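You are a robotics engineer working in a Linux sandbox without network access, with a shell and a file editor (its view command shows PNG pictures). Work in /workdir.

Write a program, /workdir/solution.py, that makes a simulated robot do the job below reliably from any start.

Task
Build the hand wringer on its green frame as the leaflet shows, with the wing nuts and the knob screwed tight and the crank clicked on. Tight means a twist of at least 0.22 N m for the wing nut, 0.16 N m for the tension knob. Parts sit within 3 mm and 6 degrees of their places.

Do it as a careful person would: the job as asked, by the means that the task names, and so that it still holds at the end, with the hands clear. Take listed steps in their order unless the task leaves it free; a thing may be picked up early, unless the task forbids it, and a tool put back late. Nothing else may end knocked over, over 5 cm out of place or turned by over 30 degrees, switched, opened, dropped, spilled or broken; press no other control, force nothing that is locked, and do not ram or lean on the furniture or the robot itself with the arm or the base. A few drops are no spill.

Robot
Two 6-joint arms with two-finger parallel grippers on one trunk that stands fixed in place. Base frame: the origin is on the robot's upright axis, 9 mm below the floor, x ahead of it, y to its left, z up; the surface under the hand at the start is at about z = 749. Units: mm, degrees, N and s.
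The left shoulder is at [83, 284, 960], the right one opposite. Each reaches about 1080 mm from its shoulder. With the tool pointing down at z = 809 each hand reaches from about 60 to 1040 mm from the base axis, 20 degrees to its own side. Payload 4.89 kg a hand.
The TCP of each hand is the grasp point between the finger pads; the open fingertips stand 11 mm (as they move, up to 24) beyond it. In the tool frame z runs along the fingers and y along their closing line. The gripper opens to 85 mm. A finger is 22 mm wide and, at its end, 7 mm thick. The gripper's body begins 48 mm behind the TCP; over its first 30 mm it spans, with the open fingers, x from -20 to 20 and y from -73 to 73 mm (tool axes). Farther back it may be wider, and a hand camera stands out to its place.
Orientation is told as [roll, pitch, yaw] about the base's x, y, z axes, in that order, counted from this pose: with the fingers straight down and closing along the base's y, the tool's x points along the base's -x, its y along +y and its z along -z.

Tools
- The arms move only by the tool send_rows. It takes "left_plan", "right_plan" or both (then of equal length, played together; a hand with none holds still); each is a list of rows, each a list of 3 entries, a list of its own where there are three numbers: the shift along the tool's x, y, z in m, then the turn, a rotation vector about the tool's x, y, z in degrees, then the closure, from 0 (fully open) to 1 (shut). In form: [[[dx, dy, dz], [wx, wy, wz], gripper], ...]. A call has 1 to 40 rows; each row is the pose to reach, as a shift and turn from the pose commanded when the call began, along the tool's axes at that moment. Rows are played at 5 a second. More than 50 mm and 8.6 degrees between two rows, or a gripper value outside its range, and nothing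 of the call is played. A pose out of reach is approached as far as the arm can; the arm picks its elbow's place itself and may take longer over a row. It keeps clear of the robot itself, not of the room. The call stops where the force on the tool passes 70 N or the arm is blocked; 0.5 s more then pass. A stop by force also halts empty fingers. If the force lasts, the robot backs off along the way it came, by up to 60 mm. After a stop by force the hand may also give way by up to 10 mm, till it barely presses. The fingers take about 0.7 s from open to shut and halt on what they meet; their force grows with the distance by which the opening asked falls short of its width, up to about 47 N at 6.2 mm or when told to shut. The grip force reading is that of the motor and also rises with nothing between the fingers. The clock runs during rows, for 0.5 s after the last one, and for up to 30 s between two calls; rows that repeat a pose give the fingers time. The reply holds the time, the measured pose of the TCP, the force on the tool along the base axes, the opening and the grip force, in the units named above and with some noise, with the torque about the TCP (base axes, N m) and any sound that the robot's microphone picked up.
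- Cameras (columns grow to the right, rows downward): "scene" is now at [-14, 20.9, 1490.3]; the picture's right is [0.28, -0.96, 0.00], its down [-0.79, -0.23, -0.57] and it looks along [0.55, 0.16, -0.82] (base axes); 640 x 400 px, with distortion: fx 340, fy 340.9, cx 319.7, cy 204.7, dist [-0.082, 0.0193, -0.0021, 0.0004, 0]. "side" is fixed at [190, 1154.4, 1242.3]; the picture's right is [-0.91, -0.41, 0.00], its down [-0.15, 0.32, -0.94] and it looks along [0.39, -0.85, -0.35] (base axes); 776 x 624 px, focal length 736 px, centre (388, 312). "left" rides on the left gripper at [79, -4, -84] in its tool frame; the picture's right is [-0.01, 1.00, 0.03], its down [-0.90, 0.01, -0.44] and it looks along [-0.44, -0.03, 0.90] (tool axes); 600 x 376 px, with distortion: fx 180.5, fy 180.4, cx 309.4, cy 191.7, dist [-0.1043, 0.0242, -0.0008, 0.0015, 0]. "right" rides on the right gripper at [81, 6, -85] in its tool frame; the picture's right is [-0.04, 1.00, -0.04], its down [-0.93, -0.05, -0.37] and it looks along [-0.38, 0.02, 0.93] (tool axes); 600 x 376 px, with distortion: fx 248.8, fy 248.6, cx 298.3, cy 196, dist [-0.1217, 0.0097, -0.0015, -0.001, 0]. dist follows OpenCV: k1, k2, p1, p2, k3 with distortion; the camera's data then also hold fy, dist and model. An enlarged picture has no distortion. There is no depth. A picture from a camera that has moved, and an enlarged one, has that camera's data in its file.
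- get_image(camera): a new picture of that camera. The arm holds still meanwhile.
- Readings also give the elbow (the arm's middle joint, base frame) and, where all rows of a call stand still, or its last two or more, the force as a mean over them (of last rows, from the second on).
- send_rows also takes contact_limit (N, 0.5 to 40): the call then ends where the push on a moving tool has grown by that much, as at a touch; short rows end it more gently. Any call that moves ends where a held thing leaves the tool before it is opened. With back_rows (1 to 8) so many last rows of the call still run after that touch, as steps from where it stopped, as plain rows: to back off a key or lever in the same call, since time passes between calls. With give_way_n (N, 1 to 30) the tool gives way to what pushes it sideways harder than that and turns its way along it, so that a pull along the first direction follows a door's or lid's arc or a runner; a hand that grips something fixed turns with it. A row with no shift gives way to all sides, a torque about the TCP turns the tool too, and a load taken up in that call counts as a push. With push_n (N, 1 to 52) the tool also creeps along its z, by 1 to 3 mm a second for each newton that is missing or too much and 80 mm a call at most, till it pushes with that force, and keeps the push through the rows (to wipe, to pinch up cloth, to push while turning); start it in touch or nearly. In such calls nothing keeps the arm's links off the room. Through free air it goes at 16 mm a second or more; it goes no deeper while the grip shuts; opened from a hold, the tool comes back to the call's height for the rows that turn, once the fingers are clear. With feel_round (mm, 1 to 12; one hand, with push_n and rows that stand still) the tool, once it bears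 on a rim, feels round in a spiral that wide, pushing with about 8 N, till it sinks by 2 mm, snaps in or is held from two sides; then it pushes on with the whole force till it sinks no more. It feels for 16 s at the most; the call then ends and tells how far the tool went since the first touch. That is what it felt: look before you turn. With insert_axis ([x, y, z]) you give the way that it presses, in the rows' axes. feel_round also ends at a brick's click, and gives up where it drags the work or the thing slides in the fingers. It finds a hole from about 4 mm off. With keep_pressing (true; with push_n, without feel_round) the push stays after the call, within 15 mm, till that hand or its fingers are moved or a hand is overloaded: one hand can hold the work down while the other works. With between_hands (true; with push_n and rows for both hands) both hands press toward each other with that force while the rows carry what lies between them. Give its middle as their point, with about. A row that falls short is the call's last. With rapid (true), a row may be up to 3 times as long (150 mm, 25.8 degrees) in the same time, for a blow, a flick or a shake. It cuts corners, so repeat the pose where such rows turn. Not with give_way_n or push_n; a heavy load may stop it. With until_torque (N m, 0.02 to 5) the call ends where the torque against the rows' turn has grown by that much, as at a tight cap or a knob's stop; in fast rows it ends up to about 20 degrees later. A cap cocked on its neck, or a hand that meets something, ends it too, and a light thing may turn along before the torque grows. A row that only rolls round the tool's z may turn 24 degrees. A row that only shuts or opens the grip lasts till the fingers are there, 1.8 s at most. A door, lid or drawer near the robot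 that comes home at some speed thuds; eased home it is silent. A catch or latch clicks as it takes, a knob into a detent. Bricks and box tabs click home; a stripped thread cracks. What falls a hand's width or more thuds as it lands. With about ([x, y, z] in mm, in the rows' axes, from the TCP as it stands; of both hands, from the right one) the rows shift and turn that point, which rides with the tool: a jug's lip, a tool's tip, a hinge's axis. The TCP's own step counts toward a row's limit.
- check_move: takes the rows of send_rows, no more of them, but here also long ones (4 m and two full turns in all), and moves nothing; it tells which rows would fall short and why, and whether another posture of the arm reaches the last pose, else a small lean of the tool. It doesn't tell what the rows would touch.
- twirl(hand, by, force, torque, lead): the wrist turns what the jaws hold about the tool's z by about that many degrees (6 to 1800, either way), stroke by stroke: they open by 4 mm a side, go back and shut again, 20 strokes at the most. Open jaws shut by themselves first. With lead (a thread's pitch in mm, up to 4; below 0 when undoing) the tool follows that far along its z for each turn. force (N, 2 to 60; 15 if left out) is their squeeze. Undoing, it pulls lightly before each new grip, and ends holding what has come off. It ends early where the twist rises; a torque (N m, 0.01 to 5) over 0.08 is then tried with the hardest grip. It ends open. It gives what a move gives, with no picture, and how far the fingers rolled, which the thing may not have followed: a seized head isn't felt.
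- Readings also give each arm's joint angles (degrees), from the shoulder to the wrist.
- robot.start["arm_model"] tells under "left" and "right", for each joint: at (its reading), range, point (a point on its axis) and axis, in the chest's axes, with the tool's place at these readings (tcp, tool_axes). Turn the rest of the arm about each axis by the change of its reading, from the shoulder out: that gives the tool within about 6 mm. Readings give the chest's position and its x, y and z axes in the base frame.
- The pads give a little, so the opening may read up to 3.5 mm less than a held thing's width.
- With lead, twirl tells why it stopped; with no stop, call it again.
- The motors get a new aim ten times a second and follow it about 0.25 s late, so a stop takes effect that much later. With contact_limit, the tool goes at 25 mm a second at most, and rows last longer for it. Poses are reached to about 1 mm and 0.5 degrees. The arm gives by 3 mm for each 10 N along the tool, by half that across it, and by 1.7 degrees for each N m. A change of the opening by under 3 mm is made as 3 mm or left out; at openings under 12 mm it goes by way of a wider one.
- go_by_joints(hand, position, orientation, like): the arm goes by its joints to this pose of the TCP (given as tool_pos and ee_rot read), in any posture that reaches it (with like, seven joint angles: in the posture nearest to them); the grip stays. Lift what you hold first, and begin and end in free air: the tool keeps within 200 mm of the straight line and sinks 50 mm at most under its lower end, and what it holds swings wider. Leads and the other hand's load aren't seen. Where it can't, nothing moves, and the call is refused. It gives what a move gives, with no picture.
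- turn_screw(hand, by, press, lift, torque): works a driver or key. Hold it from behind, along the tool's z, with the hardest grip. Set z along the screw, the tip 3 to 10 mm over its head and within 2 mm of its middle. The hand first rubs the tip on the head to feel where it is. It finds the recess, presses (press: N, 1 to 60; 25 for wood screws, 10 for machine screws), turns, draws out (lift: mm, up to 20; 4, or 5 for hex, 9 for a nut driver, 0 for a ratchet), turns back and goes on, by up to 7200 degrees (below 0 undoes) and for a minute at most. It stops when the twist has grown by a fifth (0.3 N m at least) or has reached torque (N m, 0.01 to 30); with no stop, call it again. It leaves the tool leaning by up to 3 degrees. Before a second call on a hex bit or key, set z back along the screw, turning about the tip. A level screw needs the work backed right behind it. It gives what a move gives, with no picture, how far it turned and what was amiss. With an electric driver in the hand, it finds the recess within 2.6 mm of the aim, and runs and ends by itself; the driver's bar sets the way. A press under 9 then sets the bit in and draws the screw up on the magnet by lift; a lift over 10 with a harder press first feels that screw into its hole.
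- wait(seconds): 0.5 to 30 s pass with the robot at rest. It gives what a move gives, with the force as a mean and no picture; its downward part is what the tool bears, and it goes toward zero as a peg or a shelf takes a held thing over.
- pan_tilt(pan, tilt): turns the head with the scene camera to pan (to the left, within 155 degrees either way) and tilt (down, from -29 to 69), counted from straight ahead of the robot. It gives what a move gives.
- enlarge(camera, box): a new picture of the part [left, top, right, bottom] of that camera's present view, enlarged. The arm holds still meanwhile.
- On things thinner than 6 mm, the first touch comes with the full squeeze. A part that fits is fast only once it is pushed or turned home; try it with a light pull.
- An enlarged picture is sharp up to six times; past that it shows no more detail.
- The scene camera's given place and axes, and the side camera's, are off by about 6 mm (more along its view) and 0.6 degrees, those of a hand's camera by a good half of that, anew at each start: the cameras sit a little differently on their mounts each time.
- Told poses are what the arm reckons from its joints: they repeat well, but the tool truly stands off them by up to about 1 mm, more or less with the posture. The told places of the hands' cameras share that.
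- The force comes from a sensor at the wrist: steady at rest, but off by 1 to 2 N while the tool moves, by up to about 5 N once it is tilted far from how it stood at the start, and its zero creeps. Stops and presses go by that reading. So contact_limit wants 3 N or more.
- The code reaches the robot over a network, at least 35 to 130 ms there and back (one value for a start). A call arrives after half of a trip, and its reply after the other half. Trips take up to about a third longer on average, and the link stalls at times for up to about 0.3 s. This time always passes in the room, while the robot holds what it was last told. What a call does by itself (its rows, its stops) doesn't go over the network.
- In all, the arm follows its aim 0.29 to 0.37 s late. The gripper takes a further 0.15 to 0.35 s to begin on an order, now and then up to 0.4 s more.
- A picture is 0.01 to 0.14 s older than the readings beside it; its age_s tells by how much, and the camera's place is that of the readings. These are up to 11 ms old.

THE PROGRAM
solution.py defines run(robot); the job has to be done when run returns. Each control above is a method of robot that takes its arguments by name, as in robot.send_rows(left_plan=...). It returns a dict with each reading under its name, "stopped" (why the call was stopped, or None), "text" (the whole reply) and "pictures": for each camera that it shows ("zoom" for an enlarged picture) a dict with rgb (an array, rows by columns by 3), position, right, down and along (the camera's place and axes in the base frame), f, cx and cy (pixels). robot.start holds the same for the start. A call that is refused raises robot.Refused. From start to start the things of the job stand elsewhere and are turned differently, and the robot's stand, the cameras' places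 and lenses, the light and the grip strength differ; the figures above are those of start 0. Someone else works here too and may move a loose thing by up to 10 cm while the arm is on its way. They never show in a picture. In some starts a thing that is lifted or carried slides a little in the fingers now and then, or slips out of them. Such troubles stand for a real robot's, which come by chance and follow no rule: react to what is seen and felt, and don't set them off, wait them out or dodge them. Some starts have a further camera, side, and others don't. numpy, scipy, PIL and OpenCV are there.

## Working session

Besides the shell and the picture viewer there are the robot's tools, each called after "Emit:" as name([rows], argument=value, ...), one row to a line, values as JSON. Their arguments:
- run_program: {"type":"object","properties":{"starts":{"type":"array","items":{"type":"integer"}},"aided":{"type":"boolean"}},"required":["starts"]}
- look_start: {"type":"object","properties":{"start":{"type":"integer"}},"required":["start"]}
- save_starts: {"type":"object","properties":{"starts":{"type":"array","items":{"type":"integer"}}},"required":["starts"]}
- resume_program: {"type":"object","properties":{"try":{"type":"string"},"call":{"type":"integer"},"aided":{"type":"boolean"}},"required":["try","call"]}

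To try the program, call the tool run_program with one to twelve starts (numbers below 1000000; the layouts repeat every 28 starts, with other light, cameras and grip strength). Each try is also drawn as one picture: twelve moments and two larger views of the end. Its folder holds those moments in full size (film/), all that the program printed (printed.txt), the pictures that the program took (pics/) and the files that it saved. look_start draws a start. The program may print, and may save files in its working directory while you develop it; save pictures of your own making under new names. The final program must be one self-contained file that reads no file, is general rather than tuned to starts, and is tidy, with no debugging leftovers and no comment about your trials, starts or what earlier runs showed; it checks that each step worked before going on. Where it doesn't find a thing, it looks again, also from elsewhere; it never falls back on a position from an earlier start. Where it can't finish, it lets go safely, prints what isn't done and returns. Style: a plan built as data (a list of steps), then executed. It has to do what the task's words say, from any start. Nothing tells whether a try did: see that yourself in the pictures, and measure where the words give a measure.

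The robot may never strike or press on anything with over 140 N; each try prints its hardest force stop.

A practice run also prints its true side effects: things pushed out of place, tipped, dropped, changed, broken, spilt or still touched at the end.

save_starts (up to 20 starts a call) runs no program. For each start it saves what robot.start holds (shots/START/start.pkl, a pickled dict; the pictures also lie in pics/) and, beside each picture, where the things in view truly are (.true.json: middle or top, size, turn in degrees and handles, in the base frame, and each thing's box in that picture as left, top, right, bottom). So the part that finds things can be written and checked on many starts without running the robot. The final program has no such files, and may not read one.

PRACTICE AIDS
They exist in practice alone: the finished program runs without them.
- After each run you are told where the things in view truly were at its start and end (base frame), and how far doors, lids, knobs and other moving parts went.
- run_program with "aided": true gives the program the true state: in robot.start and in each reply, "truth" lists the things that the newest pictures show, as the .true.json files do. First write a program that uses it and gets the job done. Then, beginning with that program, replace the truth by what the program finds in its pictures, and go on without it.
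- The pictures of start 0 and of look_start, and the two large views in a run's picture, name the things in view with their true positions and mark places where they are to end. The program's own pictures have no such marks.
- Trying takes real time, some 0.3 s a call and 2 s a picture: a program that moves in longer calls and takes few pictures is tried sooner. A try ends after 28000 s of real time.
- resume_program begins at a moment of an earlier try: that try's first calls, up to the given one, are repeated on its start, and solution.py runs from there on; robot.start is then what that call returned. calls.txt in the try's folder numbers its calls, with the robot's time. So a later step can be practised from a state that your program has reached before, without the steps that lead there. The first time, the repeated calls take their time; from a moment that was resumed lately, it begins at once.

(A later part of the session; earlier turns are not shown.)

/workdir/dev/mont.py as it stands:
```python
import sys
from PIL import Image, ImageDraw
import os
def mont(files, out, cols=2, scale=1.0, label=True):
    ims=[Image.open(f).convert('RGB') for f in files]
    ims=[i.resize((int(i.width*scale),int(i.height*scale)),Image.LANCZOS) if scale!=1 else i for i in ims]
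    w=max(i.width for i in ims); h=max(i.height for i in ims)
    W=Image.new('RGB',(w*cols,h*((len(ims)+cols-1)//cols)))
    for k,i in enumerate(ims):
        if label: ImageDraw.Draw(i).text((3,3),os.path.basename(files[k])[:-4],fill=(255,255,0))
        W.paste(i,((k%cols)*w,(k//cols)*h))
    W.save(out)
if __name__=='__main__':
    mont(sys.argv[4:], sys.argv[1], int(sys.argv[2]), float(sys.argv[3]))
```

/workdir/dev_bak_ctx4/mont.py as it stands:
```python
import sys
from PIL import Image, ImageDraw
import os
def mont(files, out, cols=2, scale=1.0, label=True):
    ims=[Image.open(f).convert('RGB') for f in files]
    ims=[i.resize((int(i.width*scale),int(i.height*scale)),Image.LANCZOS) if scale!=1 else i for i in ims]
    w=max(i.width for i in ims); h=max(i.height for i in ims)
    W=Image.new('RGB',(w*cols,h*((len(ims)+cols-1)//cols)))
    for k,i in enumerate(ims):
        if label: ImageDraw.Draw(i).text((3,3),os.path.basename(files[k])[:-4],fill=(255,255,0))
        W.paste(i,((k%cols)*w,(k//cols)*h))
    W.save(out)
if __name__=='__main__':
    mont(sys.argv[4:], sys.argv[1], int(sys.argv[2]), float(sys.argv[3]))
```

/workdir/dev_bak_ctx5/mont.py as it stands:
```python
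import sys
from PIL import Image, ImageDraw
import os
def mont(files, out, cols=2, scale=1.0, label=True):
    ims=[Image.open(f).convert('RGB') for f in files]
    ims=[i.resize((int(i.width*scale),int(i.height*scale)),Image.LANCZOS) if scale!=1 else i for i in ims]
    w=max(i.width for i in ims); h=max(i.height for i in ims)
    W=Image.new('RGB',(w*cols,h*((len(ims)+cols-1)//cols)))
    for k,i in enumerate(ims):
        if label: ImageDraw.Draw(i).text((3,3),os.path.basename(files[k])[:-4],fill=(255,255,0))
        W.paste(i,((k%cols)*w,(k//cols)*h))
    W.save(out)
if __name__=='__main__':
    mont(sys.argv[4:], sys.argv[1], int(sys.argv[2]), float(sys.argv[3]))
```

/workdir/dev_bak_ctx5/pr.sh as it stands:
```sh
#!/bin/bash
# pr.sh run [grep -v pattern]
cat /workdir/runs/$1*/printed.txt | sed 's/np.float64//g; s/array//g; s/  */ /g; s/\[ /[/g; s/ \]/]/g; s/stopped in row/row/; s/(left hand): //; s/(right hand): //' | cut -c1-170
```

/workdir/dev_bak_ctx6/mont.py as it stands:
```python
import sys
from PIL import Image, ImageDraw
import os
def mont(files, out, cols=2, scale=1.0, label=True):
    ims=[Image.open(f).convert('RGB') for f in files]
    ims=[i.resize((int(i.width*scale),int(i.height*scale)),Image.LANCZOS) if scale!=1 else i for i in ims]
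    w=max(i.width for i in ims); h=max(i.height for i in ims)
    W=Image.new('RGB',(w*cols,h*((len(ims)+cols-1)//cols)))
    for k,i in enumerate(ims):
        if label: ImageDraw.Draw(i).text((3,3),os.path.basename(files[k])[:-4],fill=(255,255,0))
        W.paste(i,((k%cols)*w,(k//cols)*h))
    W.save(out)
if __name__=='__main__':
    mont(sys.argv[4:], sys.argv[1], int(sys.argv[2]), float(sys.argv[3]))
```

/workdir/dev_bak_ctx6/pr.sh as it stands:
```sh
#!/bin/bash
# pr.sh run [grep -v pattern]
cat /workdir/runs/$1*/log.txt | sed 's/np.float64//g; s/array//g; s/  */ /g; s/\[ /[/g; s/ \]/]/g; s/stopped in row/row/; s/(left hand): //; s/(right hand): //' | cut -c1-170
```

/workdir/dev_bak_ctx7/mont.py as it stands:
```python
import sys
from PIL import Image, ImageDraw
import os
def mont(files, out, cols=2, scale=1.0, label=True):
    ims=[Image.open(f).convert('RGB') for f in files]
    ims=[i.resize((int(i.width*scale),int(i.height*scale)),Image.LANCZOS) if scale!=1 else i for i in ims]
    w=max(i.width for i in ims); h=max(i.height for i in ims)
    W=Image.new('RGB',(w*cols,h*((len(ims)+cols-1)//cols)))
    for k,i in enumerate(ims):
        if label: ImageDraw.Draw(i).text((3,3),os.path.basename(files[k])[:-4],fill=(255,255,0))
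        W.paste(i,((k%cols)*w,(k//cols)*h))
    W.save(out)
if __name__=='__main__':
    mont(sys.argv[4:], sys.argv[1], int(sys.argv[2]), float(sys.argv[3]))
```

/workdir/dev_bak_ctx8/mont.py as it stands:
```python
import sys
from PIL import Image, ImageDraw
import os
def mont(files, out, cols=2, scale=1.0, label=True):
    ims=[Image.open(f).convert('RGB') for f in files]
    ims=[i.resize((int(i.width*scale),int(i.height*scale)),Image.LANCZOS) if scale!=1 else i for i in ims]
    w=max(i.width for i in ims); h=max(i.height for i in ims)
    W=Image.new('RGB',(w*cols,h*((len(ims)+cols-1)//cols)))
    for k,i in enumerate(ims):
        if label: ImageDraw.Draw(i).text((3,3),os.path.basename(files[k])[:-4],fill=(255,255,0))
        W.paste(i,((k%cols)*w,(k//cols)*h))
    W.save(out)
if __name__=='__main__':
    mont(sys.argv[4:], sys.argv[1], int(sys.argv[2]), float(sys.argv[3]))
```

```bash
cd /workdir/dev && cat x_dev.py build.sh pr.sh sub.py; ls
```

```text
# ---- dev helpers
import pickle, os, time
from PIL import Image
np.set_printoptions(precision=2, suppress=True, linewidth=200)
import builtins
def say(*a):
    a=[round(float(v),2) if isinstance(v,(float,np.floating)) else v for v in a]
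    if os.environ.get('OFFLINE'): builtins.print(*a)
    else:
        with open('log.txt','a') as f: builtins.print(*a,file=f)
def print(*a,**k):
    builtins.print(*a,**k)
    if not os.environ.get('OFFLINE'): say(*a)
def case(what,w,arm,p,thing,before,after):
    dbg(what+' '+thing.kind.name,p,[(thing.kind.shape,after)])
    with open('cases.pkl','ab') as f: pickle.dump(dict(what=what,n=w.robot._n,arm=arm.name,gap=arm.gap,cam=p.pose,tool=p.tool,kind=thing.kind.name,before=before,after=after,truth=w.robot._truth,things=[(t.kind.name,t.pose,t.state) for t in w.things if t is not thing]),f)
def draw(p, items, scale=1, rot=True):
    im=cv2.resize(p.rgb,None,fx=scale,fy=scale,interpolation=cv2.INTER_CUBIC).copy()
    for shape,T in items:
        idx,uv,n,o=shown_edges(p,shape,inv(p.pose)@T,most=1500)
        for q,oo in zip(uv,o):
            q=(q+0.5)*scale-0.5
            cv2.circle(im,(int(q[0]*16),int(q[1]*16)),10,(255,0,255) if oo else (0,255,255),-1,cv2.LINE_AA,4)
    return np.ascontiguousarray(im[::-1,::-1] if rot else im)
_n=[0]
def dbg(name,p,items=()):
    Image.fromarray(draw(p,items,rot=p.tool is not None)).save(f'd{_n[0]:03d}_{name.replace(" ","_")}.jpg',quality=90)
T0=time.time()
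class Counted:
    """counts calls and remembers the last truth"""
    def __init__(s,robot,n=0): s._r=robot; s._n=n; s.start=robot.start; s.Refused=robot.Refused; s._truth=None; s._clock=0
    def __getattr__(s,k):
        f=getattr(s._r,k)
        def call(**a):
            s._n+=1; _n[0]=s._n
            r=f(**a); s._clock=r.get('clock',s._clock)
            if r.get('truth') and k in ('enlarge','get_image'): s._truth=r['truth']
            if r.get('heard'): say('  HEARD',s._n,r['heard'])
            return r
        return call
def truth(w,thing,pose):
    """true middle minus the believed one (base axes), where the aid is on"""
    T=getattr(w.robot,'_truth',None)
    if isinstance(T,dict): T=T.get('things')
    c=apply(pose,thing.kind.shape.corners); c=(c.min(0)+c.max(0))/2
    d=[np.array(t['centre'])-c for t in T or [] if t.get('name')==thing.kind.name and 'centre' in t]
    return 'TRUE%s'%min(d,key=np.linalg.norm).round(1) if d else ''
def surveyed(w):
    save_state(w,'cal')
    pickle.dump({'pics':KEPT,'things':[(t.kind.name,t.pose,t.state) for t in w.things]},open('sweep.pkl','wb'))
    say('SURVEY',w.robot._n,w.robot._clock,round(time.time()-T0),round(time.process_time()))
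def save_state(w,name):
    st=dict(things=[(t.kind.name,t.pose,t.state) for t in w.things],arms=[(a.mount,a.told_mount,a.closure,None if a.load is None else (w.things.index(a.load.thing),a.load.grasp.pose,a.load.grasp.width,a.load.pose),dict(rgb=a.view.rgb,f=a.view.f[0],fy=a.view.f[1],cx=a.view.centre[0],cy=a.view.centre[1],dist=a.view.dist),a.aim,a.doubt) for a in w.arms],n=w.robot._n,area=w.area)
    pickle.dump(st,open(f'state_{name}.pkl','wb'))
def load_state(robot,path,start,cls=None):
    st=pickle.load(open(path,'rb')); robot=Counted(robot,st['n'])
    class Fake:
        def __getattr__(s,k): return getattr(robot,k)
    f=Fake(); f.start=pickle.load(open(f'/workdir/shots/{start}/start.pkl','rb'))
    w=(cls or Builder)(f); w.robot=robot; w.area=st['area']
    K={k.name:k for k in globals().values() if isinstance(k,Kind)}
    w.things=[Thing(K[n],p,s) for n,p,s in st['things']]; w.frame=[t for t in w.things if t.kind is FRAME][0]
    rep=robot.wait(seconds=0.5)
    for a,(m,tm,c,l,v,aim,doubt) in zip(w.arms,st['arms']):
        a.robot=robot; a.mount,a.told_mount,a.closure=m,tm,c; a.read(rep); a.aim,a.doubt=aim,doubt
        a.view=Picture(v,np.eye(4))
        if l: a.load=Load(w.things[l[0]],Grasp(l[1],l[2]),l[3])
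    return w
def side(w,pts,name,cam='side',margin=20,items=()):
    v=Picture(w.robot.get_image(camera=cam)['pictures'][cam]) if not hasattr(w,'_v'+cam) else getattr(w,'_v'+cam)
    setattr(w,'_v'+cam,v)
    dbg(name,Picture(enlarged(w.robot,cam,v,pts,margin)),items)
KEPT=[]
def pdict(p): return dict(rgb=p.rgb,f=p.f[0],fy=p.f[1],cx=p.centre[0],cy=p.centre[1],dist=p.dist,pose=p.pose,tool=p.tool)
def keep(cam,p,**more): KEPT.append(dict(pdict(p),cam=cam,**more))
def skipped(w,step):
    print('SKIPPED',step.kind.name); w.finish(); return True
def inspected(w,views,thing,guess):
    ims=[]
    for v in views:
        p=v.source; uv=p.project(thing.corners); c=(uv.min(0)+uv.max(0))/2; h=max(np.ptp(uv,axis=0).max()/2*1.5,30); s=150/h
        im=draw(p,[(thing.kind.shape,thing.pose)],s,False); M=np.float32([[1,0,150-(c[0]+.5)*s],[0,1,150-(c[1]+.5)*s]])
        ims.append(cv2.warpAffine(im,M,(300,300))[::-1,::-1])
    Image.fromarray(np.hstack(ims)).save(f'd{_n[0]:03d}_inspect_{thing.kind.name.replace(" ","_")}.jpg',quality=90)
    with open('inspect.pkl','ab') as f: pickle.dump(dict(n=w.robot._n,kind=thing.kind.name,guess=guess,after=thing.pose,pics=[pdict(v.source) for v in views],truth=w.robot._truth,things=[(t.kind.name,t.pose,t.state) for t in w.things if t is not thing]),f)
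#!/bin/bash
cd /workdir/dev
cat "$@" > ../solution.py
python3 -c "import ast;ast.parse(open('/workdir/solution.py').read())"
#!/bin/bash
cat /workdir/runs/$1*/log.txt | grep -v "MISS\|^lef" | sed 's/np.float64//g; s/array//g; s/  */ /g; s/\[ /[/g; s/ \]/]/g; s/stopped in row/row/; s/(left hand): //; s/(right hand): //' | cut -c1-170
def sub(f,a,b):
    s=open(f).read(); assert s.count(a)==1,(f,s.count(a),a); open(f,'w').write(s.replace(a,b))
def cut(f,a,b,new):
    """replace from a up to (not including) b; b None = to the end"""
    s=open(f).read(); assert s.count(a)==1,(f,s.count(a),a); i=s.index(a); j=len(s) if b is None else s.index(b,i+1); open(f,'w').write(s[:i]+new+s[j:])
PARTS
base0.py
build.sh
dump.py
fake.py
feeds.py
frame_fit.pkl
lib.py
m_frame.py
m_grip.py
m_parts.py
m_sock.py
meas.py
mem.sh
mont.py
nuts.py
p1_geom.py
p2_parts.py
p3_robot.py
p4_see.py
p5_world.py
p5b_survey.py
p6_hand.py
p7_job.py
plot.py
pr.sh
see1.sh
see2.sh
slips.py
sub.py
t_cal.py
t_cases.py
t_col.py
t_crop.py
t_ik.py
t_insp.py
t_leaf.py
t_maps.py
t_plan.py
t_route.py
t_see0.py
t_see1.py
t_see2.py
t_show.py
t_smoke.py
t_tumble.py
t_x.py
tri.py
why.py
x_dev.py
x_exp.py
x_exp1.py
x_exp2.py
x_exp3.py
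x_seed.py
x_servo.py
x_sweep.py
```

```bash
cd /workdir/dev && cat p4_see.py; grep -n "^def \|^class \|    def " p1_geom.py
```

```text
# ---------------------------------------------------------------- finding things in pictures

PAINTS = {      # brightness, red over green and green over blue against the table's (logarithms), and their spreads
    "table": ((-0.15, 0.0, 0.0), (0.22, 0.03, 0.04)),
    "green": ((-0.55, -0.42, -0.05), (0.4, 0.17, 0.11)),
    "red": ((-0.7, 0.85, -0.05), (0.45, 0.3, 0.3)),
    "brass": ((-0.35, 0.14, 0.64), (0.35, 0.1, 0.25)),
    "wood": ((-0.35, 0.21, 0.27), (0.35, 0.115, 0.14)),
    "brown": ((-0.95, 0.25, 0.05), (0.3, 0.16, 0.12)),
    "black": ((-1.2, -0.05, -0.08), (0.35, 0.1, 0.1)),
    "steel": ((-0.3, -0.05, -0.1), (0.42, 0.07, 0.07)),
    "grey": ((-0.45, -0.07, -0.14), (0.22, 0.08, 0.07)),
    "white": ((0.2, -0.045, -0.075), (0.22, 0.07, 0.06))}


def tones(rgb):
    r, g, b = np.moveaxis(np.log(rgb.astype(np.float32) + 8), -1, 0)
    return np.stack([(r + g + b) / 3, r - g, g - b], -1)


def likeness(colours, paint):
    middle, spread = np.float32(PAINTS[paint])
    return np.exp(-0.5 * (((colours - middle) / spread) ** 2).sum(-1))


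def table_top(bare, least):
    """The convex hull of the large patches of bare table that are at least so wide."""
    patches = cv2.morphologyEx(cv2.medianBlur(bare.astype(np.uint8), 5), cv2.MORPH_OPEN, np.ones((least, least)))
    outlines = cv2.findContours(patches, cv2.RETR_EXTERNAL, cv2.CHAIN_APPROX_SIMPLE)[0]
    large = [outline for outline in outlines if cv2.contourArea(outline) >= 0.3 * max(map(cv2.contourArea, outlines))]
    top = np.zeros(bare.shape, np.uint8)
    return cv2.fillConvexPoly(top, cv2.convexHull(np.vstack(large)), 1) if large else top


class Overhead(Picture):
    """A picture redrawn as if its camera looked straight down, with maps (in percent) of the paints and of the edges' directions."""

    def __init__(self, picture, space, screens):
        eye, size = picture.pose[:3, 3], np.array([picture.width, picture.height])
        self.source, self.level, self.low, self.high = picture, space[:, 2].min(), space[:, :2].min(0), space[:, :2].max(0)
        seen = picture.on_level(box((0, 0.5, 1), (0, 0.5, 1), (0,))[:, :2] * size, self.level)
        self.grain = max(0.6, 1 / picture.scale(seen[4]))
        cast = eye + (space - eye) / np.maximum((eye[2] - space[:, 2:]) / (eye[2] - self.level), 0.3)
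        low = np.maximum(cast.min(0), seen.min(0))
        high = np.maximum(np.minimum(cast.max(0), seen.max(0)), low + 30)
        xs, ys = np.arange(low[0], high[0], self.grain), np.arange(high[1], low[1], -self.grain)
        ground = np.stack(np.broadcast_arrays(xs, ys[:, None], self.level), -1, dtype=np.float32)
        uv = np.array([picture.project(row) for row in ground], np.float32)
        super().__init__({"rgb": sample(picture.rgb, uv), "f": (eye[2] - self.level) / self.grain,
                          "cx": (eye[0] - low[0]) / self.grain, "cy": (high[1] - eye[1]) / self.grain}, shift(*eye) @ turn(x=180))
        self.open = picture.inside(uv, 2).astype(np.uint8)
        for shape, pose in screens:
            self.cover(shape, pose)
        colours = tones(cv2.GaussianBlur(self.rgb, (0, 0), 0.7))
        plain = colours[(self.open > 0) & self.within(ground) & (np.abs(colours[..., 1:] - 0.1) < 0.22).all(-1)]
        colours -= np.median(plain, axis=0) if len(plain) else 0
        like = {paint: likeness(colours, paint) for paint in PAINTS}
        rivals = 4 * like["table"] + 0.3 * np.max(list(like.values()), axis=0) + 0.01
        self.maps = {paint: like[paint] / (0.7 * like[paint] + rivals) for paint in PAINTS}
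        self.top = table_top((self.open > 0) & self.within(ground) & (like["table"] > 0.07), round(12 / self.grain))
        gx, gy = (cv2.Sobel(self.smooth, cv2.CV_32F, *order, scale=1 / 8) for order in ((1, 0), (0, 1)))
        energy = (gx * gx + gy * gy).sum(-1) + 30
        self.maps["straight"] = cv2.GaussianBlur((gx * gx - gy * gy).sum(-1) / energy, (0, 0), 1)
        self.maps["slanted"] = cv2.GaussianBlur((2 * gx * gy).sum(-1) / energy, (0, 0), 1)
        neutral = np.exp(-0.5 * (((colours[..., 1:] + 0.05) / 0.15) ** 2).sum(-1))
        self.maps["wire"] = np.maximum(self.maps["steel"], np.maximum(self.maps["black"], (1 - 30 / energy) * neutral))
        self.maps["print"] = np.clip(4 * cv2.blur(1 - 30 / energy, (round(50 / self.grain),) * 2) - 0.6, 0, 1)
        self.maps, self.smooth = {name: np.round(100 * values).astype(np.int8) for name, values in self.maps.items()}, None

    def within(self, points):
        return ((points[..., :2] >= self.low) & (points[..., :2] <= self.high)).all(-1)

    def quality(self, point):
        """How well the point shows: steep and close views are the best."""
        ray = point - self.pose[:3, 3]
        return unit(ray)[2] ** 4 * min(self.source.f[0] / np.linalg.norm(ray), 2.0)

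    def outlines(self, shape, pose, origin=0, step=1):
        below = [s for s in (apply(pose, solid) for solid in shape.solids) if s[:, 2].max() < self.pose[2, 3] - 5]
        return [cv2.convexHull(((self.project(s) - origin) / step * 16).astype(np.int32)) for s in below]

    def cover(self, shape, pose):
        """Leaves out what this shape takes up."""
        taken = np.zeros(self.open.shape, np.uint8)
        for outline in self.outlines(shape, pose):
            cv2.fillConvexPoly(taken, outline, 1, shift=4)
        self.open[cv2.dilate(taken, None, iterations=math.ceil(1.5 / self.grain)) > 0] = 0

    def blots(self, kind, most):
        """The places that look most like the kind's paint, with their strengths."""
        radius = min(kind.shape.radius, 1.5 * np.median(kind.shape.high - kind.shape.low)) / self.grain
        paint = self.maps[kind.paints.split()[0]] * np.float32(0.01) * self.open * (1 if kind in FACING else self.top)
        blur = [cv2.blur(cv2.blur(paint, (n, n)), (n, n)) for n in (2 * round(k * radius) + 1 for k in (0.35, 1.2))]
        strength, found = blur[0] - 0.7 * blur[1], []
        while len(found) < most and strength.max() > 0.06:
            _, best, _, uv = cv2.minMaxLoc(strength)
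            cv2.circle(strength, uv, round(radius), 0, -1)
            spot = self.on_level(uv, self.level + apply(kind.faces[0], kind.shape.centre)[2])[0]
            if self.within(spot):
                found.append((best, spot))
        return found

    def stencils(self, kind, pose, origin, step, size):
        """What the maps should hold where the thing has this pose."""
        paints = kind.paints.split()
        layers = {name: np.zeros((size, size), np.float32) for name in paints + ["open", "straight", "slanted"]}
        for k, outline in enumerate(self.outlines(kind.shape, pose, origin, step)):
            for name in (paints[min(k, len(paints) - 1)], "open"):
                cv2.fillConvexPoly(layers[name], outline, 1, shift=4)
        body = layers["open"]
        ring = cv2.dilate(body, None, iterations=1 + math.ceil(4 / (step * self.grain))) - cv2.dilate(body, None)
        area = sum(layers[name].sum() for name in set(paints)) + 1e-6
        for name in set(paints):
            layers[name] = (layers[name] - 0.7 * ring * layers[name].sum() / (ring.sum() + 1e-6)) / area
        body /= body.sum() + 1e-6
        index, outline = kind.shape.edges_seen(apply(inv(pose), self.pose[:3, 3]), 250)
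        points = kind.shape.points[index]
        uv = self.project(apply(pose, points))
        along = self.project(apply(pose, points + kind.shape.along[index])) - uv
        weight = np.linalg.norm(along, axis=1) * kind.shape.weight[index] * np.where(outline, 1, 0.5)
        angle = 2 * np.arctan2(along[:, 1], along[:, 0])
        u, v = np.clip(np.round((uv - origin) / step).astype(int), 0, size - 1).T
        np.add.at(layers["straight"], (v, u), -np.cos(angle) * weight / weight.sum())
        np.add.at(layers["slanted"], (v, u), -np.sin(angle) * weight / weight.sum())
        return layers

    def match(self, kind, poses, reach):
        """Slides the thing up to reach over the table from each of the poses, which share their middle. Returns,
        for each, the best score (up to 1), the pose with it and the share of the thing that is in view."""
        step = max(1, round(min(kind.shape.radius / 45, reach / 10) / self.grain))
        uv = self.project(np.vstack([apply(pose, box(*zip(kind.shape.low, kind.shape.high))) for pose in poses]))
        uv, slack = np.clip(uv, -300, np.array([self.width, self.height]) + 300), math.ceil(reach / self.grain / step)
        size = math.ceil((np.ptp(uv, axis=0).max() + 12 / self.grain) / step) + 4
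        corner = np.round((uv.min(0) + uv.max(0) - size * step) / 2)
        across = size + 2 * slack

        def window(image):
            return cv2.warpAffine(image, np.c_[np.eye(2), slack * step - corner], (across * step,) * 2, flags=cv2.INTER_NEAREST)
        windows, shown, found = {}, window(self.open).astype(np.float32), []
        for pose in poses:
            layers = self.stencils(kind, pose, corner + (step - 1) / 2, step, size)
            for name in layers.keys() - windows.keys():
                windows[name] = cv2.resize(shown if name == "open" else window(self.maps[name]) * shown / 100,
                                           (across, across), interpolation=cv2.INTER_AREA)
            total = sum(cv2.matchTemplate(windows[name], layer, cv2.TM_CCORR) for name, layer in layers.items() if name != "open")
            _, score, _, (u, v) = cv2.minMaxLoc(total)
            share = (windows["open"][v:v + size, u:u + size] * layers["open"]).sum()
            mm = step / self.scale(apply(pose, kind.shape.centre))
            found.append((score / 2, shift((u - slack) * mm, (slack - v) * mm) @ pose, share))
        return found


def lying(kind, faces, spot, level):
    """The poses, all round, in which a thing may lie at the spot."""
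    poses = []
    for face in faces:
        alike = sum(abs((face @ twin @ inv(face))[2, 2] - 1) < 1e-6 for twin in kind.twins)
        count = math.ceil(360 / alike / np.clip(400 / kind.shape.radius, 4, 15))
        poses += [shift(*spot, level) @ turn(z=k * 360 / alike / count) @ face for k in range(count)]
    return [pose for pose in poses if kind not in FACING or abs(heading(pose[:3, 0])) < 35]


def refine_lying(pictures, kind, pose, reaches, screens, shake=False):
    """Fits a thing that lies on the table; a round one on its side may also have rolled."""
    spin = 0.05 if kind is SPRING else 8
    if kind.round and abs(pose[2, 2]) < 0.7:
        return refine(pictures, kind.shape, pose, (5, 5, 0.6, spin, 0.05, 8), reaches, screens, turn(z=heading(pose[:3, 2])), shake)
    return refine(pictures, kind.shape, pose, (5, 5, 0.3, 0.05, 0.05, spin), reaches, screens, upright(pose), shake)


def rate(views, kind, pose):
    """How well the views bear out that the thing is there."""
    scores, shares = np.array([view.match(kind, [pose], 2.0)[0][::2] for view in views]).T
    weights = np.array([view.quality(apply(pose, kind.shape.centre)) for view in views]) * shares
    return min(1, shares.sum() / 0.8) * (scores @ weights) / (shares @ weights + 1e-6)


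def overlap(shape, pose, other, other_pose):
    middle = apply(inv(other_pose) @ pose, [shape.solids[0].mean(0)])
    return other.depth(middle)[0] > -2 or distance(shape, pose, other, other_pose, 1) < -3


def sightings(views, kind, faces, screens, most):
    """Poses, with their scores, in which the views may show a thing of this kind."""
    blots = [(strength * view.quality(spot) ** 0.5, spot, view) for view in views for strength, spot in view.blots(kind, most)]
    shape, found, tried = kind.shape, [], []
    near = min(shape.radius, 60)
    for _, spot, view in sorted(blots, key=lambda blot: -blot[0]):
        if len(tried) >= 2 * most or sum(np.linalg.norm(spot - other) < near for other in tried) >= 2 \
                or any(score > 0.65 and shape.depth(apply(inv(pose), [spot]))[0] > -8 for score, pose in found):
            continue
        tried.append(spot)
        matches = sorted(view.match(kind, lying(kind, faces, spot[:2], view.level), 0.7 * shape.radius + 8), key=lambda m: -m[0])
        best, first, _ = matches[0]
        rivals = [pose for score, pose, _ in matches if score > max(best - 0.06, 0.3)
                  and all(apart(pose, first @ twin)[1] > 50 for twin in kind.twins)]
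        middle = apply(first, shape.centre)
        showing = [v for v in views if v is not view and v.source.inside(v.source.project(middle), -near * v.source.scale(middle))[0]]
        showing = [view] + sorted(showing, key=lambda v: -v.quality(middle))[:4]
        reach = 2 * max(view.grain, shape.radius / 45)
        for pose in [first] + rivals[:1]:
            pose, _ = refine_lying([v.source for v in showing], kind, pose, (reach + 2, reach, 2), screens)
            found.append((rate(showing, kind, pose), pose))
    return found


def search(views, wanted, known, leasts):
    """Looks for the wanted kinds (one entry a thing) among the known shapes; returns the kinds and poses found."""
    wanted, known, found = list(wanted), list(known), []
    for least in leasts:
        rated = [(*seen, kind) for kind in dict.fromkeys(wanted)
                 for seen in sightings(views, kind, kind.faces, known, wanted.count(kind) + 1 + (least < 0.5) + 3 * (kind is FRAME))]
        for score, pose, kind in sorted(rated, key=lambda r: -r[0]):
            if score > least - 0.06 * (kind in (GREY, WHITE)) and kind in wanted and not any(overlap(kind.shape, pose, *other) for other in known):
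                wanted.remove(kind)
                known.append((kind.shape, pose))
                found.append((kind, pose, score))
                for view in views:
                    view.cover(kind.shape, pose)
    return found


def best_pose(views, kind, guess, screens):
    """How the thing lies, on whichever face or propped up, by close views from several sides; and that fit's support."""
    shape, pictures = kind.shape, [view.source for view in views]
    middle = apply(guess, shape.centre)
    steepest = max(views, key=lambda view: view.quality(middle))
    starts = [guess]
    for face in kind.faces + kind.tumbled:
        matches = sorted(steepest.match(kind, lying(kind, [face], middle[:2], steepest.level), 25), key=lambda m: -m[0])
        for _ in range(2):
            starts += [pose for _, pose, _ in matches[:1]]
            matches = [m for m in matches if all(apart(m[1], starts[-1] @ twin)[1] > 50 for twin in kind.twins)]

    def worth(fit):
        edges = sum(evidence(picture, kind.hollow or shape, fit[0], screens) for picture in pictures)
        return max(edges, 1) * fit[1] * rate(views, kind, fit[0]) ** 2
    flat = sorted((refine_lying(pictures, kind, start, (5, 3, 2, 1, 0.6), screens) for start in starts), key=worth)
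    ray = (steepest.pose[:3, 3] - middle) / (steepest.pose[2, 3] - middle[2])
    propped = max((refine(pictures, shape, shift(*ray * height) @ pose, (6, 6, 6, 12, 12, 12), (8, 5, 4, 3, 2, 1, 0.6), screens)
                   for pose, _ in flat[-4:] for height in (2, 10)), key=worth)
    say("  best pose", [(round(worth(f)), round(f[1], 2), round(rate(views, kind, f[0]), 2), f[0][2, :3].round(1).tolist()) for f in flat[-4:] + [propped]])      # dev
    return propped if worth(propped) > 1.4 * worth(flat[-1]) else flat[-1]
16:def shift(x=0.0, y=0.0, z=0.0):
22:def turn(x=0.0, y=0.0, z=0.0):
28:def motion(six):
35:def six_of(T):
39:def inv(T):
46:def apply(T, points):
50:def unit(v):
55:def heading(v):
59:def upright(pose):
63:def wrap(angle, period=360.0):
67:def apart(A, B):
75:def box(xs, ys, zs):
79:def pm(half):
83:def lathe(profile, at=(0, 0, 0), axis=2, sides=24):
90:def mirrored(solids, *axes):
96:class Shape:
99:    def __init__(self, solids, rims=(), step=2.0):
124:    def _strew(self, edges, step):
143:    def depth(self, points):
148:    def hides(self, eye, points, slack=0.5):
158:    def edges_seen(self, eye, most=None):
169:def distance(shape, pose, other, other_pose, limit):
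183:class Picture:
186:    def __init__(self, data, pose=None, tool=None):
196:    def pixels(self, points):
207:    def project(self, points):
210:    def inside(self, uv, margin=0):
213:    def rays(self, uv):
220:    def on_level(self, uv, z):
225:    def scale(self, point):
230:def camera_pose(data):
236:def sample(image, uv):
245:def shown_edges(picture, shape, in_camera, screens=(), most=700):
261:def edge_offsets(picture, uv, normal, reach, choices=3):
275:def edge_matches(picture, shape, in_camera, reach, screens, most=700):
287:def promise(picture, shape, in_camera, screens):
293:def evidence(picture, shape, pose, screens):
308:class Fit:
314:def fit_edges(views, shape, place, spread, reaches, screens=(), start=0.0):
324:                def across(y):
341:def shaken(fit, views, shape, place, spread, screens):
344:    def refit(start):
347:    def worth(other):
358:def refine(views, shape, pose, spread, reaches, screens=(), axes=None, shake=False):
366:    def place(x, picture):
```

```bash
cd /workdir/dev && cat feeds.py; python3 feeds.py "gear guard" 033 034 035 | cut -c1-200 | head -50
```

```text
import sys,glob,re
kind=sys.argv[1]
for R in sorted(r for n in sys.argv[2:] for r in glob.glob(f'/workdir/runs/{n}_*')):
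    try: L=open(R+'/log.txt').read().split('\n')
    except: continue
    on=False; out=[]
    for l in L:
        if l.startswith('== '): on=kind in l; out+=['==']*on
        elif l.startswith('DONE'): on=False
        if not on: continue
        v=[[float(x) for x in b.replace(',',' ').split()] for b in re.findall(r'\[([-\d. ]+)\]',l)]
        if l.startswith(' feed'): out.append('(%.1f %.1f h%.1f)'%tuple(v[0][:3]))
        elif l.startswith(' seated'): out.append('S%s[%.1f %.1f]'%(l.split()[1],*v[0][:2]))
        elif l.startswith('Fitting'): out.append('<'+l[-20:]+'>')
    if out: print(R[-12:].replace('start',''),' '.join(out)[:260])
034_209 == (0.1 0.4 h-0.3) S1.0[0.1 -0.4]
034_210 == (0.2 -0.6 h0.0) S0.89[-0.5 -0.3]
034_211 == (-0.0 -0.1 h-0.7) S1.0[0.7 -0.5]
034_212 == (-0.2 0.2 h-1.0) S0.8[0.5 -0.2]
034_213 == (-0.9 0.5 h12.0) (-0.4 1.4 h13.0) (1.6 -1.2 h10.5) (-0.3 2.1 h12.9) (0.2 -1.5 h12.5) (2.2 -1.1 h9.2) (-1.3 0.3 h12.4) (-0.3 -0.0 h12.2) (-0.2 0.5 h12.2) (0.7 4.2 h12.7) (-0.4 -4.2 h12.4) <g
034_214 == (0.0 0.1 h-0.8) S1.0[-0.4 -0.7]
034_215 == (0.5 0.2 h99.1) (0.2 0.6 h100.4) (0.1 -0.5 h100.6) (-0.4 2.1 h100.2) (-0.0 -1.4 h100.2) (1.7 -0.6 h100.2) (-1.7 -0.1 h100.2) (-0.1 -0.3 h100.4) (-0.3 0.5 h100.3) (0.0 3.9 h100.1) <go in as 
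034_216 == (-0.6 -0.0 h-0.1) S0.96[-0.2 -0.3]
035_217 == (0.3 0.0 h-0.3) S0.98[-0.1 -0.3]
035_218 == (0.5 -0.4 h9.3) (-0.3 -1.2 h-0.0) S1.0[-0.4 -0.4]
035_219 == (0.1 -0.1 h9.7) (-0.4 -0.8 h10.1) (-0.1 -0.3 h0.5) S1.0[0.4 -0.0]
035_220 == (0.7 -0.9 h9.6) (0.0 -0.9 h9.4) (-0.1 3.2 h6.8) (0.3 -0.7 h0.6) S0.88[0.5 0.1]
035_221 == (0.1 -0.3 h-0.2) S0.96[-0.4 -1.0]
035_222 == (-0.1 -0.2 h-0.6) S1.0[0.5 -0.5]
035_223 == (0.8 0.1 h-0.8) S1.0[-0.2 -0.5]
035_233 == (0.3 -0.2 h9.2) (-0.0 -1.6 h9.2) (-0.1 0.9 h9.1) (-0.9 0.5 h6.6) <go in as it is held.> <e on the gear guard.> == (-0.1 -0.2 h99.2) (0.4 -1.7 h99.6) (0.2 1.4 h99.1) (-1.5 -0.0 h99.9) (1.5 -
```

```bash
cd /workdir/dev && sed -n 245,371p p1_geom.py
```

```text
def shown_edges(picture, shape, in_camera, screens=(), most=700):
    """The edge points that show when the shape has this pose in the camera's axes: indices, pixels, normals,
    and which are on an outline. Screens are other shapes, with their poses in the base frame, that may hide it."""
    index, outline = shape.edges_seen(inv(in_camera)[:3, 3], most)
    points = apply(in_camera, shape.points[index])
    uv = picture.pixels(points)
    along = picture.pixels(points + 0.2 * shape.along[index] @ in_camera[:3, :3].T) - uv
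    keep = picture.inside(uv, 3) & (points[:, 2] > 20)
    keep &= np.linalg.norm(along, axis=1) * points[:, 2] > 0.05 * picture.f[0]
    for screen, pose in screens:
        if keep.any():
            T = inv(pose) @ picture.pose
            keep[keep] = ~screen.hides(T[:3, 3], apply(T, points[keep]))
    return index[keep], uv[keep], unit(along[keep])[:, ::-1] * [1, -1], outline[keep]


def edge_offsets(picture, uv, normal, reach, choices=3):
    """The strongest edges across each point within reach pixels: their offsets and strengths."""
    steps = np.arange(-math.ceil(reach) - 2, math.ceil(reach) + 3)
    line = uv[:, None] + normal[:, None] * steps[:, None]
    side = (normal[:, ::-1] * [1, -1])[:, None]
    profile = sum(sample(picture.smooth, line + k * side) for k in (-2, -1, 0, 1, 2)) / 5
    slope = np.linalg.norm(profile[:, 2:] - profile[:, :-2], axis=2) / 2
    before, here, after = slope[:, :-2], slope[:, 1:-1], slope[:, 2:]
    peak = np.where((here > before) & (here >= after), here, 0)
    offset = steps[2:-2] + 0.5 * (before - after) / np.minimum(before - 2 * here + after, -1e-6)
    best = np.argsort(-peak, axis=1)[:, :choices]
    return np.take_along_axis(offset, best, 1), np.take_along_axis(peak, best, 1)


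def edge_matches(picture, shape, in_camera, reach, screens, most=700):
    """For the shape's edge points: their indices, normals and which are on an outline; where the picture has edges
    across them within reach (mm), how far these are trusted, and the reach in pixels. None if the shape is hidden."""
    index, uv, normal, outline = shown_edges(picture, shape, in_camera, screens, most)
    if len(index) < 5:
        return None
    width = max(reach * picture.f[0] / np.median(apply(in_camera, shape.points[index])[:, 2]), 2.0)
    offset, strength = edge_offsets(picture, uv, normal, width)
    trust = np.clip((strength - 1.0) / np.where(outline, 9.0, 6.0)[:, None], 0, 1)
    return index, normal, outline, (uv * normal).sum(1)[:, None] + offset, trust, width


def promise(picture, shape, in_camera, screens):
    """A quick measure of how well the picture's edges agree with this pose."""
    match = edge_matches(picture, shape, in_camera, 1.2, screens, 200)
    return match[4].max(1).mean() if match else 0


def evidence(picture, shape, pose, screens):
    """The length (mm) of the picture's edges that the shape accounts for, less that of its edges which are not there."""
    index, uv, normal, _ = shown_edges(picture, shape, inv(picture.pose) @ pose, screens, None)
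    if len(index) < 5:
        return 0
    scale = picture.scale(apply(pose, shape.centre))
    offset, strength = edge_offsets(picture, uv, normal, max(0.7 * scale, 1), 1)
    held = np.clip((strength[:, 0] - 1) / 3, 0, 1)
    uv = uv + normal * offset * (held[:, None] > 0)
    gaps = uv[:, None] - uv
    same = (np.linalg.norm(gaps, axis=2) < 5 * scale) & (np.abs((gaps * normal).sum(2)) < 1.5)
    return 10 * (held - 0.5) @ (shape.weight[index] / (same @ shape.weight[index]))


@dataclass
class Fit:
    x: np.ndarray
    support: float = 0.0      # the share of the outline that has an edge under it
    merit: float = 0.0        # how closely all its edges are met


def fit_edges(views, shape, place, spread, reaches, screens=(), start=0.0):
    """Finds the numbers x for which the shape, at place(x, picture) in each camera's axes, lies on the pictures'
    edges. spread tells how far each number may be from zero; reaches (mm) are the search widths, round by round."""
    x, spread = np.zeros(len(spread)) + start, np.asarray(spread, float)
    for reach in reaches:
        matches = [(picture, edge_matches(picture, shape, place(x, picture), reach, screens)) for picture in views]
        matches = [(picture, *match) for picture, match in matches if match]
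        for narrowing in (0.7, 0.5, 0.35, 0.3):
            lhs, rhs, held, shown = np.diag(1 / spread ** 2), -x / spread ** 2, np.zeros(2), np.full(2, 1e-9)
            for picture, index, normal, outline, found, trust, width in matches:
                def across(y):
                    return (picture.pixels(apply(place(y, picture), shape.points[index])) * normal).sum(1)
                now = across(x)
                slope = np.stack([(across(x + 0.01 * e) - now) / 0.01 for e in np.eye(len(x))], 1)
                miss = found - now[:, None]
                vote = trust * np.exp(-0.5 * (miss / max(width * narrowing, 0.7)) ** 2)
                pick = vote.argmax(1)[:, None]
                miss, vote = np.take_along_axis(miss, pick, 1)[:, 0], np.take_along_axis(vote, pick, 1)[:, 0]
                length = shape.weight[index]
                lhs += slope.T @ (slope * (0.5 * vote * length)[:, None])
                rhs += slope.T @ (miss * 0.5 * vote * length)
                held += (length * outline * np.minimum(1, 3 * vote)) @ (np.abs(miss) < max(1.5, width / 2)), length @ np.sqrt(vote)
                shown += length @ outline, length.sum()
            x = x + np.linalg.solve(lhs, rhs)
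    return Fit(x, *held / shown)


def shaken(fit, views, shape, place, spread, screens):
    """The best of a fit and of further fits from close by, as it may have caught on a neighbouring edge;
    a large shape may also have caught with its long edges alone, far from its place."""
    def refit(start):
        return fit_edges(views, shape, place, spread, (1.2, 0.8, 0.6), screens, start)

    def worth(other):
        return sum(evidence(picture, shape, picture.pose @ place(other.x, picture), screens) for picture in views)
    sizes = np.r_[[1.6] * 3, [min(8, 100 / shape.radius)] * 3, np.zeros(len(spread) - 6)]
    steps = np.diag(sizes)[(np.array(spread) >= 1) & (sizes > 0)]
    if shape.radius > 45:
        rivals = [refit(max((fit.x + k * step for k in range(-12, 13) if abs(k) > 1),
                            key=lambda x: promise(views[0], shape, place(x, views[0]), screens[-1:]))) for step in steps]
        fit = max([fit] + rivals, key=lambda other: worth(other) + 15 * (other is fit))
    return max([fit] + [refit(fit.x + sign * step) for step in steps for sign in (-1, 1)], key=lambda other: other.merit)


def refine(views, shape, pose, spread, reaches, screens=(), axes=None, shake=False):
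    """The shape's pose fitted to the pictures, and the fit's support. The six spreads count about the shape's
    middle, along the given axes (those of the base if none are given)."""
    pivot = shift(*apply(pose, shape.centre))
    if axes is not None:
        pivot[:3, :3] = axes[:3, :3]
    rest = inv(pivot) @ pose

    def place(x, picture):
        return inv(picture.pose) @ pivot @ motion(x) @ rest
    fit = fit_edges(views, shape, place, spread, reaches, screens)
    if shake:
        fit = shaken(fit, views, shape, place, spread, screens)
    return pivot @ motion(fit.x) @ rest, fit.support
```

```bash
cd /workdir/dev && for r in 035_start233 035_start220; do ./pr.sh $r | awk '/DONE pressure bar/{f=1} /DONE gear guard/{f=0} f' | head -24; echo; done
```

```text
DONE pressure bar 254 584.9 636 70
 locate gear guard left 0.96 [-0.02 0.14 -1.26 -0.03 0.01 -0.15]
 grip False 64.1 64 [0.61 0.03 -0.79 0.11 -0.01 -0.01] [0.1 0.7 0.5]
 locate gear guard left 0.98 [0.02 0.15 0.23 -0.03 0.03 0.02]
== gear guard left 0.0 release at 0.0
 in hand [0.84, 0.66, 0.76, 0.84, 0.84, 0.84] 0.98 [0.22 0.25 -0.21 -0.02 0.01 0.09 -0.1] TRUE[-0.1 -0.3 0.9]
 in hand [0.89, 0.89, 0.77, 0.89, 0.89, 0.89] 0.99 [0.08 0.02 -0.04 0.03 0.04 0.03 -0.05] TRUE[0.4 -0.5 0.8]
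 guide 0.87 [-0.03 -0.56 0.25 -0. 0. 0.]
 feed True [0.35 -0.24 9.25 -0.19 0.02 -0.1] [1.3 0.2 0.9] [-0.05 0.23 0.] None
 in hand [0.98, 0.97, 0.97, 0.9, 0.97, 0.98] 0.98 [0.01 -0.02 -0.1 0.05 -2.23 -0.09 -0.01] TRUE[0.2 -1.8 0.8]
 feed True [-0.02 -1.56 9.15 -0.06 0.08 -0.01] [0. 0.2 1.2] [-0.03 0.06 0.] None
 in hand [0.96, 0.91, 0.46, 0.91, 0.91, 0.98] 0.99 [0.02 -0.02 -0.05 0. 0.53 -0.01 -0.02] TRUE[0.5 -1.7 0.6]
 feed True [-0.09 0.91 9.1 0.01 -0.23 0.01] [0.6 0.3 1.2] [-0.04 0.17 0.03] None
 in hand [0.9, 0.86, 0.84, 0.86, 0.86, 0.91] 0.95 [0.43 -0.26 1.7 -0.01 -3.07 0.01 -0.19] TRUE[0.5 -3.2 2.3]
 feed True [-0.87 0.48 6.56 0.08 -0.02 0.] [1.1 1.1 1.4] [-0.11 0.08 0.02] None
 in hand [0.97, 0.71, 0.7, 0.97, 0.97, 0.76] 0.81 [0.81 0.23 -0.56 0.13 16.55 0.21 -0.36] TRUE[-0.4 9.6 -0.3]
Fitting the gear guard: the gear guard does not go in as it is held.
 in hand [0.52, 0.65, 0.75, 0.74, 0.75, 0.85] 0.98 [-1.4 0.01 -1.36 -0.19 -11.72 -0.18 0.37] TRUE[0.5 -0.9 0.8]
 in hand [0.85, 0.85, 0.85, 0.76, 0.85, 0.85] 0.98 [-0.13 0.01 0.16 -0.04 -0.02 -0.1 0.09] TRUE[0.2 -0.3 0.8]
 set down [-0.16 0.04 0.12 0. 0.03 0.15] [0.8 0.6 2.]
 let go 77.3 [1. 0.5 1.8] None
 best pose [(382, (0.61), [-0.0, 0.0, 1.0]), (596, (0.87), [0.0, -0.0, 1.0]), (603, (0.86), [-0.0, -0.0, 1.0]), (605, (0.66), [-0.0, -0.0, -1.0]), (607, (0.66), [-0.0, -0
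 inspect gear guard 0.66 0.62 [581.93 362.85 798.54] [-0. -0. -1.] TRUE[0.1 0.2 0.5]
relay gear guard left 64 13.0 9.5 [637.76 387.03 759.37] [0. 1. 0.]

DONE pressure bar 261 614.3 681 72
 locate gear guard left 0.77 [-0.56 1.65 -0.57 0.05 0. -0.38]
 grip False 64.1 64 [0.32 0.14 -0.24 0.1 0.14 -0.06] [0.2 0.7 -0.2]
 locate gear guard left 0.79 [-0.56 0.56 0.33 -0.02 0.01 0.07]
== gear guard left 0.0 release at 0.0
 in hand [0.85, 0.85, 0.85, 0.74, 0.85, 0.85] 0.98 [0.26 -0.2 -0.16 -0.03 0.1 0.02 -0.21] TRUE[0.4 -1.1 0.7]
 in hand [0.88, 0.76, 0.76, 0.88, 0.88, 0.88] 0.96 [0.14 0.02 -0.15 0.02 -0.04 0.06 -0.09] TRUE[0.3 -0.9 0.6]
 guide 0.85 [0.14 -0.33 -0.14 -0.01 0. -0.03]
 feed True [0.71 -0.94 9.58 -0.23 -0.08 -0.17] [0.6 0.8 0.8] [-0.14 0.08 -0.01] None
 in hand [0.95, 0.18, 0.58, 0.89, 0.89, 0.95] 0.96 [0.06 -0.04 -0. 0.03 -2.04 -0.05 -0.04] TRUE[0.1 -2.4 1.1]
 feed True [0.01 -0.89 9.39 -0.09 -0.12 0.08] [0.4 0.7 0.6] [-0.15 0.02 -0.01] None
 in hand [0.92, 0.18, 0.94, 0.0, 0.94, 0.94] 0.99 [0.21 -0.22 1.86 -0.05 -8.88 0.08 -0.07] TRUE[-0.8 -8.3 2.4]
 feed True [-0.1 3.21 6.76 0.59 0.22 -0.23] [-0.1 0.9 -1.1] [-0.12 -0.01 -0.03] None
 in hand [0.89, 0.89, 0.83, 0.88, 0.83, 0.96] 1.0 [0.18 0.24 -1.51 0.12 6.92 -0.09 -0.1] TRUE[0.5 0.2 0.9]
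 feed True [0.3 -0.65 0.56 -0.22 0.22 0.08] [0.2 -0.4 -0.1] [-0.28 -0.02 -0.05] None
 let go 77.1 [0.3 1.1 -0.4] None
 seated 0.88 0.51 [0.46 0.06 0.04 0.01 -0.02 0.11] TRUE[0.5 -0.5 0.7]
```

```bash
cd /workdir/dev && cat t_cases.py lib.py; ls ../runs/035_start233/ | grep -i guard | head -20
```

```text
# re-run locate / measure_load / sits on saved cases with the present code; print where the result differs
exec(open('lib.py').read()); exec(open('fake.py').read())
kinds=sys.argv[1].split(','); whats=sys.argv[2].split(','); push=float(sys.argv[3]); say=lambda *a:None; got={}
def case(what,w,arm,p,thing,before,after): got['T']=after
ims=[]; n=0; t0=time.time()
for R in sys.argv[4:]:
    run=R.rstrip('/').split('/')[-1]; seen={}
    if not os.path.exists(R+'/cases.pkl'): continue
    w=Builder(FakeRobot(0))
    for c in cases(run):
        k=KA[c['kind']]; key=c['what'],c['kind']; seen[key]=seen.get(key,0)+1
        if not any(q in k.name for q in kinds) or c['what'] not in whats or seen[key]>3: continue
        p,_=casepic(c); arm=w.arms[0]; arm.pose=c['tool']; arm.gap=c['gap']; arm.mount=inv(c['tool'])@c['cam']; arm.look=lambda *a: p
        w.things=[Thing(KA[a],T,s) for a,T,s in c['things']]; start=c['after']@shift(y=push*(-1)**n) if push else c['before']; t=Thing(k,start); w.things.append(t); ok=''
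        if c['what']=='locate': ok=w.locate(arm,t,*([(3,2,1,.6)] if np.linalg.norm(apply(inv(c['tool'])@start,k.shape.skin),axis=1).min()<35 else []))
        elif c['what']=='held': t.state='held'; arm.load=Load(t,k.holds[0],inv(c['tool'])@start); w.measure_load(arm)
        else: ok=w.sits(arm,t,start)
        d=np.linalg.norm(apply(got['T']-c['after'],k.shape.corners),axis=1).max(); n+=1
        if d>2:
            print(run[-3:],c['n'],c['what'],k.name,ok,six_of(inv(c['after'])@got['T']).round(1))
            ims.append(np.vstack([cv2.resize(draw(p,[(k.shape,T)]),(400,250),interpolation=cv2.INTER_AREA) for T in (c['after'],got['T'])]))
print(n,'cases',(time.time()-t0)/n,'s each')
if ims:
    ims=ims[:8]; ims+=[ims[0]*0]*(-len(ims)%4); Image.fromarray(np.vstack([np.hstack(ims[i:i+4]) for i in range(0,len(ims),4)])).save('/tmp/a.jpg',quality=88)
import glob,sys,json,os
os.environ["OFFLINE"]="1"
_src=''.join(open('/workdir/dev/'+f).read() for f in open('/workdir/dev/PARTS').read().split()+['x_dev.py'])
open('/tmp/_all.py','w').write(_src)
exec(compile(_src,'/tmp/_all.py','exec'))
K={k.name:k for k in LOOSE}
def pic(d):
    p=Picture({k:d[k] for k in ('rgb','f','fy','cx','cy','dist')},d['pose'],d['tool']); p.cam=d.get('cam'); return p
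def truth_things(T):
    table=np.median([t['foot_top_z'][0] for t in T if 'roller' not in t['name']]); out=[]
    for t in T:
        k=K[t['name']]; x,y,z=t['centre']
        yaw=t['yaw']+(0 if k in (GREY,WHITE,NUT,PALE,DARK) else 90)
        out.append(Thing(k,shift(x,y,table)@turn(z=yaw)@k.faces[k is NUT]))
    return table,out
def runpic(run,n,mounts):
    '''picture n of a run, with calibrated camera; mounts = [(mount,told_mount)]*2'''
    R=glob.glob(f'/workdir/runs/{run}')[0]; k=[int(l.split()[0]) for l in open(R+'/calls.txt') if l.split()[-1] in('enlarge','get_image')].index(n)
    f=[q for q in sorted(glob.glob(R+'/pics/*.png'),key=lambda q:int(q.split('/')[-1].split('_')[0])) if '/000_' not in q][k]; d=json.load(open(f[:-3]+'json')); d['rgb']=np.array(Image.open(f).convert('RGB'))
    return d
def calpic(run,n,state,hand=None):
    '''picture n of a run with its calibrated camera'''
    st=pickle.load(open(state,'rb')); d=runpic(run,n,None)
    m,tm=st['arms'][hand or 0][:2]; tool=camera_pose(d)@inv(tm)
    return Picture(d,tool@m,tool)
def crop(p,items,pts,size=300,pad=1.3):
    uv=p.project(pts); c=(uv.min(0)+uv.max(0))/2; h=np.ptp(uv,axis=0).max()/2*pad; s=size/(2*h)
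    im=draw(p,items,s,False); M=np.float32([[1,0,size/2-(c[0]+.5)*s],[0,1,size/2-(c[1]+.5)*s]])
    return cv2.warpAffine(im,M,(size,size))[::-1,::-1]
KA={k.name:k for k in list(globals().values()) if isinstance(k,Kind)}
def cases(run):
    f=open(f'/workdir/runs/{run}/cases.pkl','rb')
    while True:
        try: c=pickle.load(f)
        except EOFError: return
        c['run']=run; yield c
def casepic(c):
    p=Picture(runpic(c['run'],c['n'],None),c['cam'],c['tool'])
    return p,[(KA[n].shape,T) for n,T,s in c['things'] if s!='held']+[(gripper(round(min(max(c['gap'],0),85)),False),c['tool'])]
d257_locate_gear_guard.jpg
d261_locate_gear_guard.jpg
d264_held_gear_guard.jpg
d266_held_gear_guard.jpg
d270_held_gear_guard.jpg
d274_held_gear_guard.jpg
d278_held_gear_guard.jpg
d282_held_gear_guard.jpg
d286_held_gear_guard.jpg
d288_held_gear_guard.jpg
d300_inspect_gear_guard.jpg
d304_locate_gear_guard.jpg
d308_locate_gear_guard.jpg
d323_inspect_gear_guard.jpg
d326_locate_gear_guard.jpg
d330_locate_gear_guard.jpg
d334_held_gear_guard.jpg
d336_held_gear_guard.jpg
d342_locate_gear_guard.jpg
d344_locate_gear_guard.jpg
```

```bash
cd /workdir/runs/035_start233 && python3 ../../dev/mont.py /tmp/a.jpg 2 1.0 d266_held_gear_guard.jpg d270_held_gear_guard.jpg d278_held_gear_guard.jpg d282_held_gear_guard.jpg
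```

```text
(no output)
```

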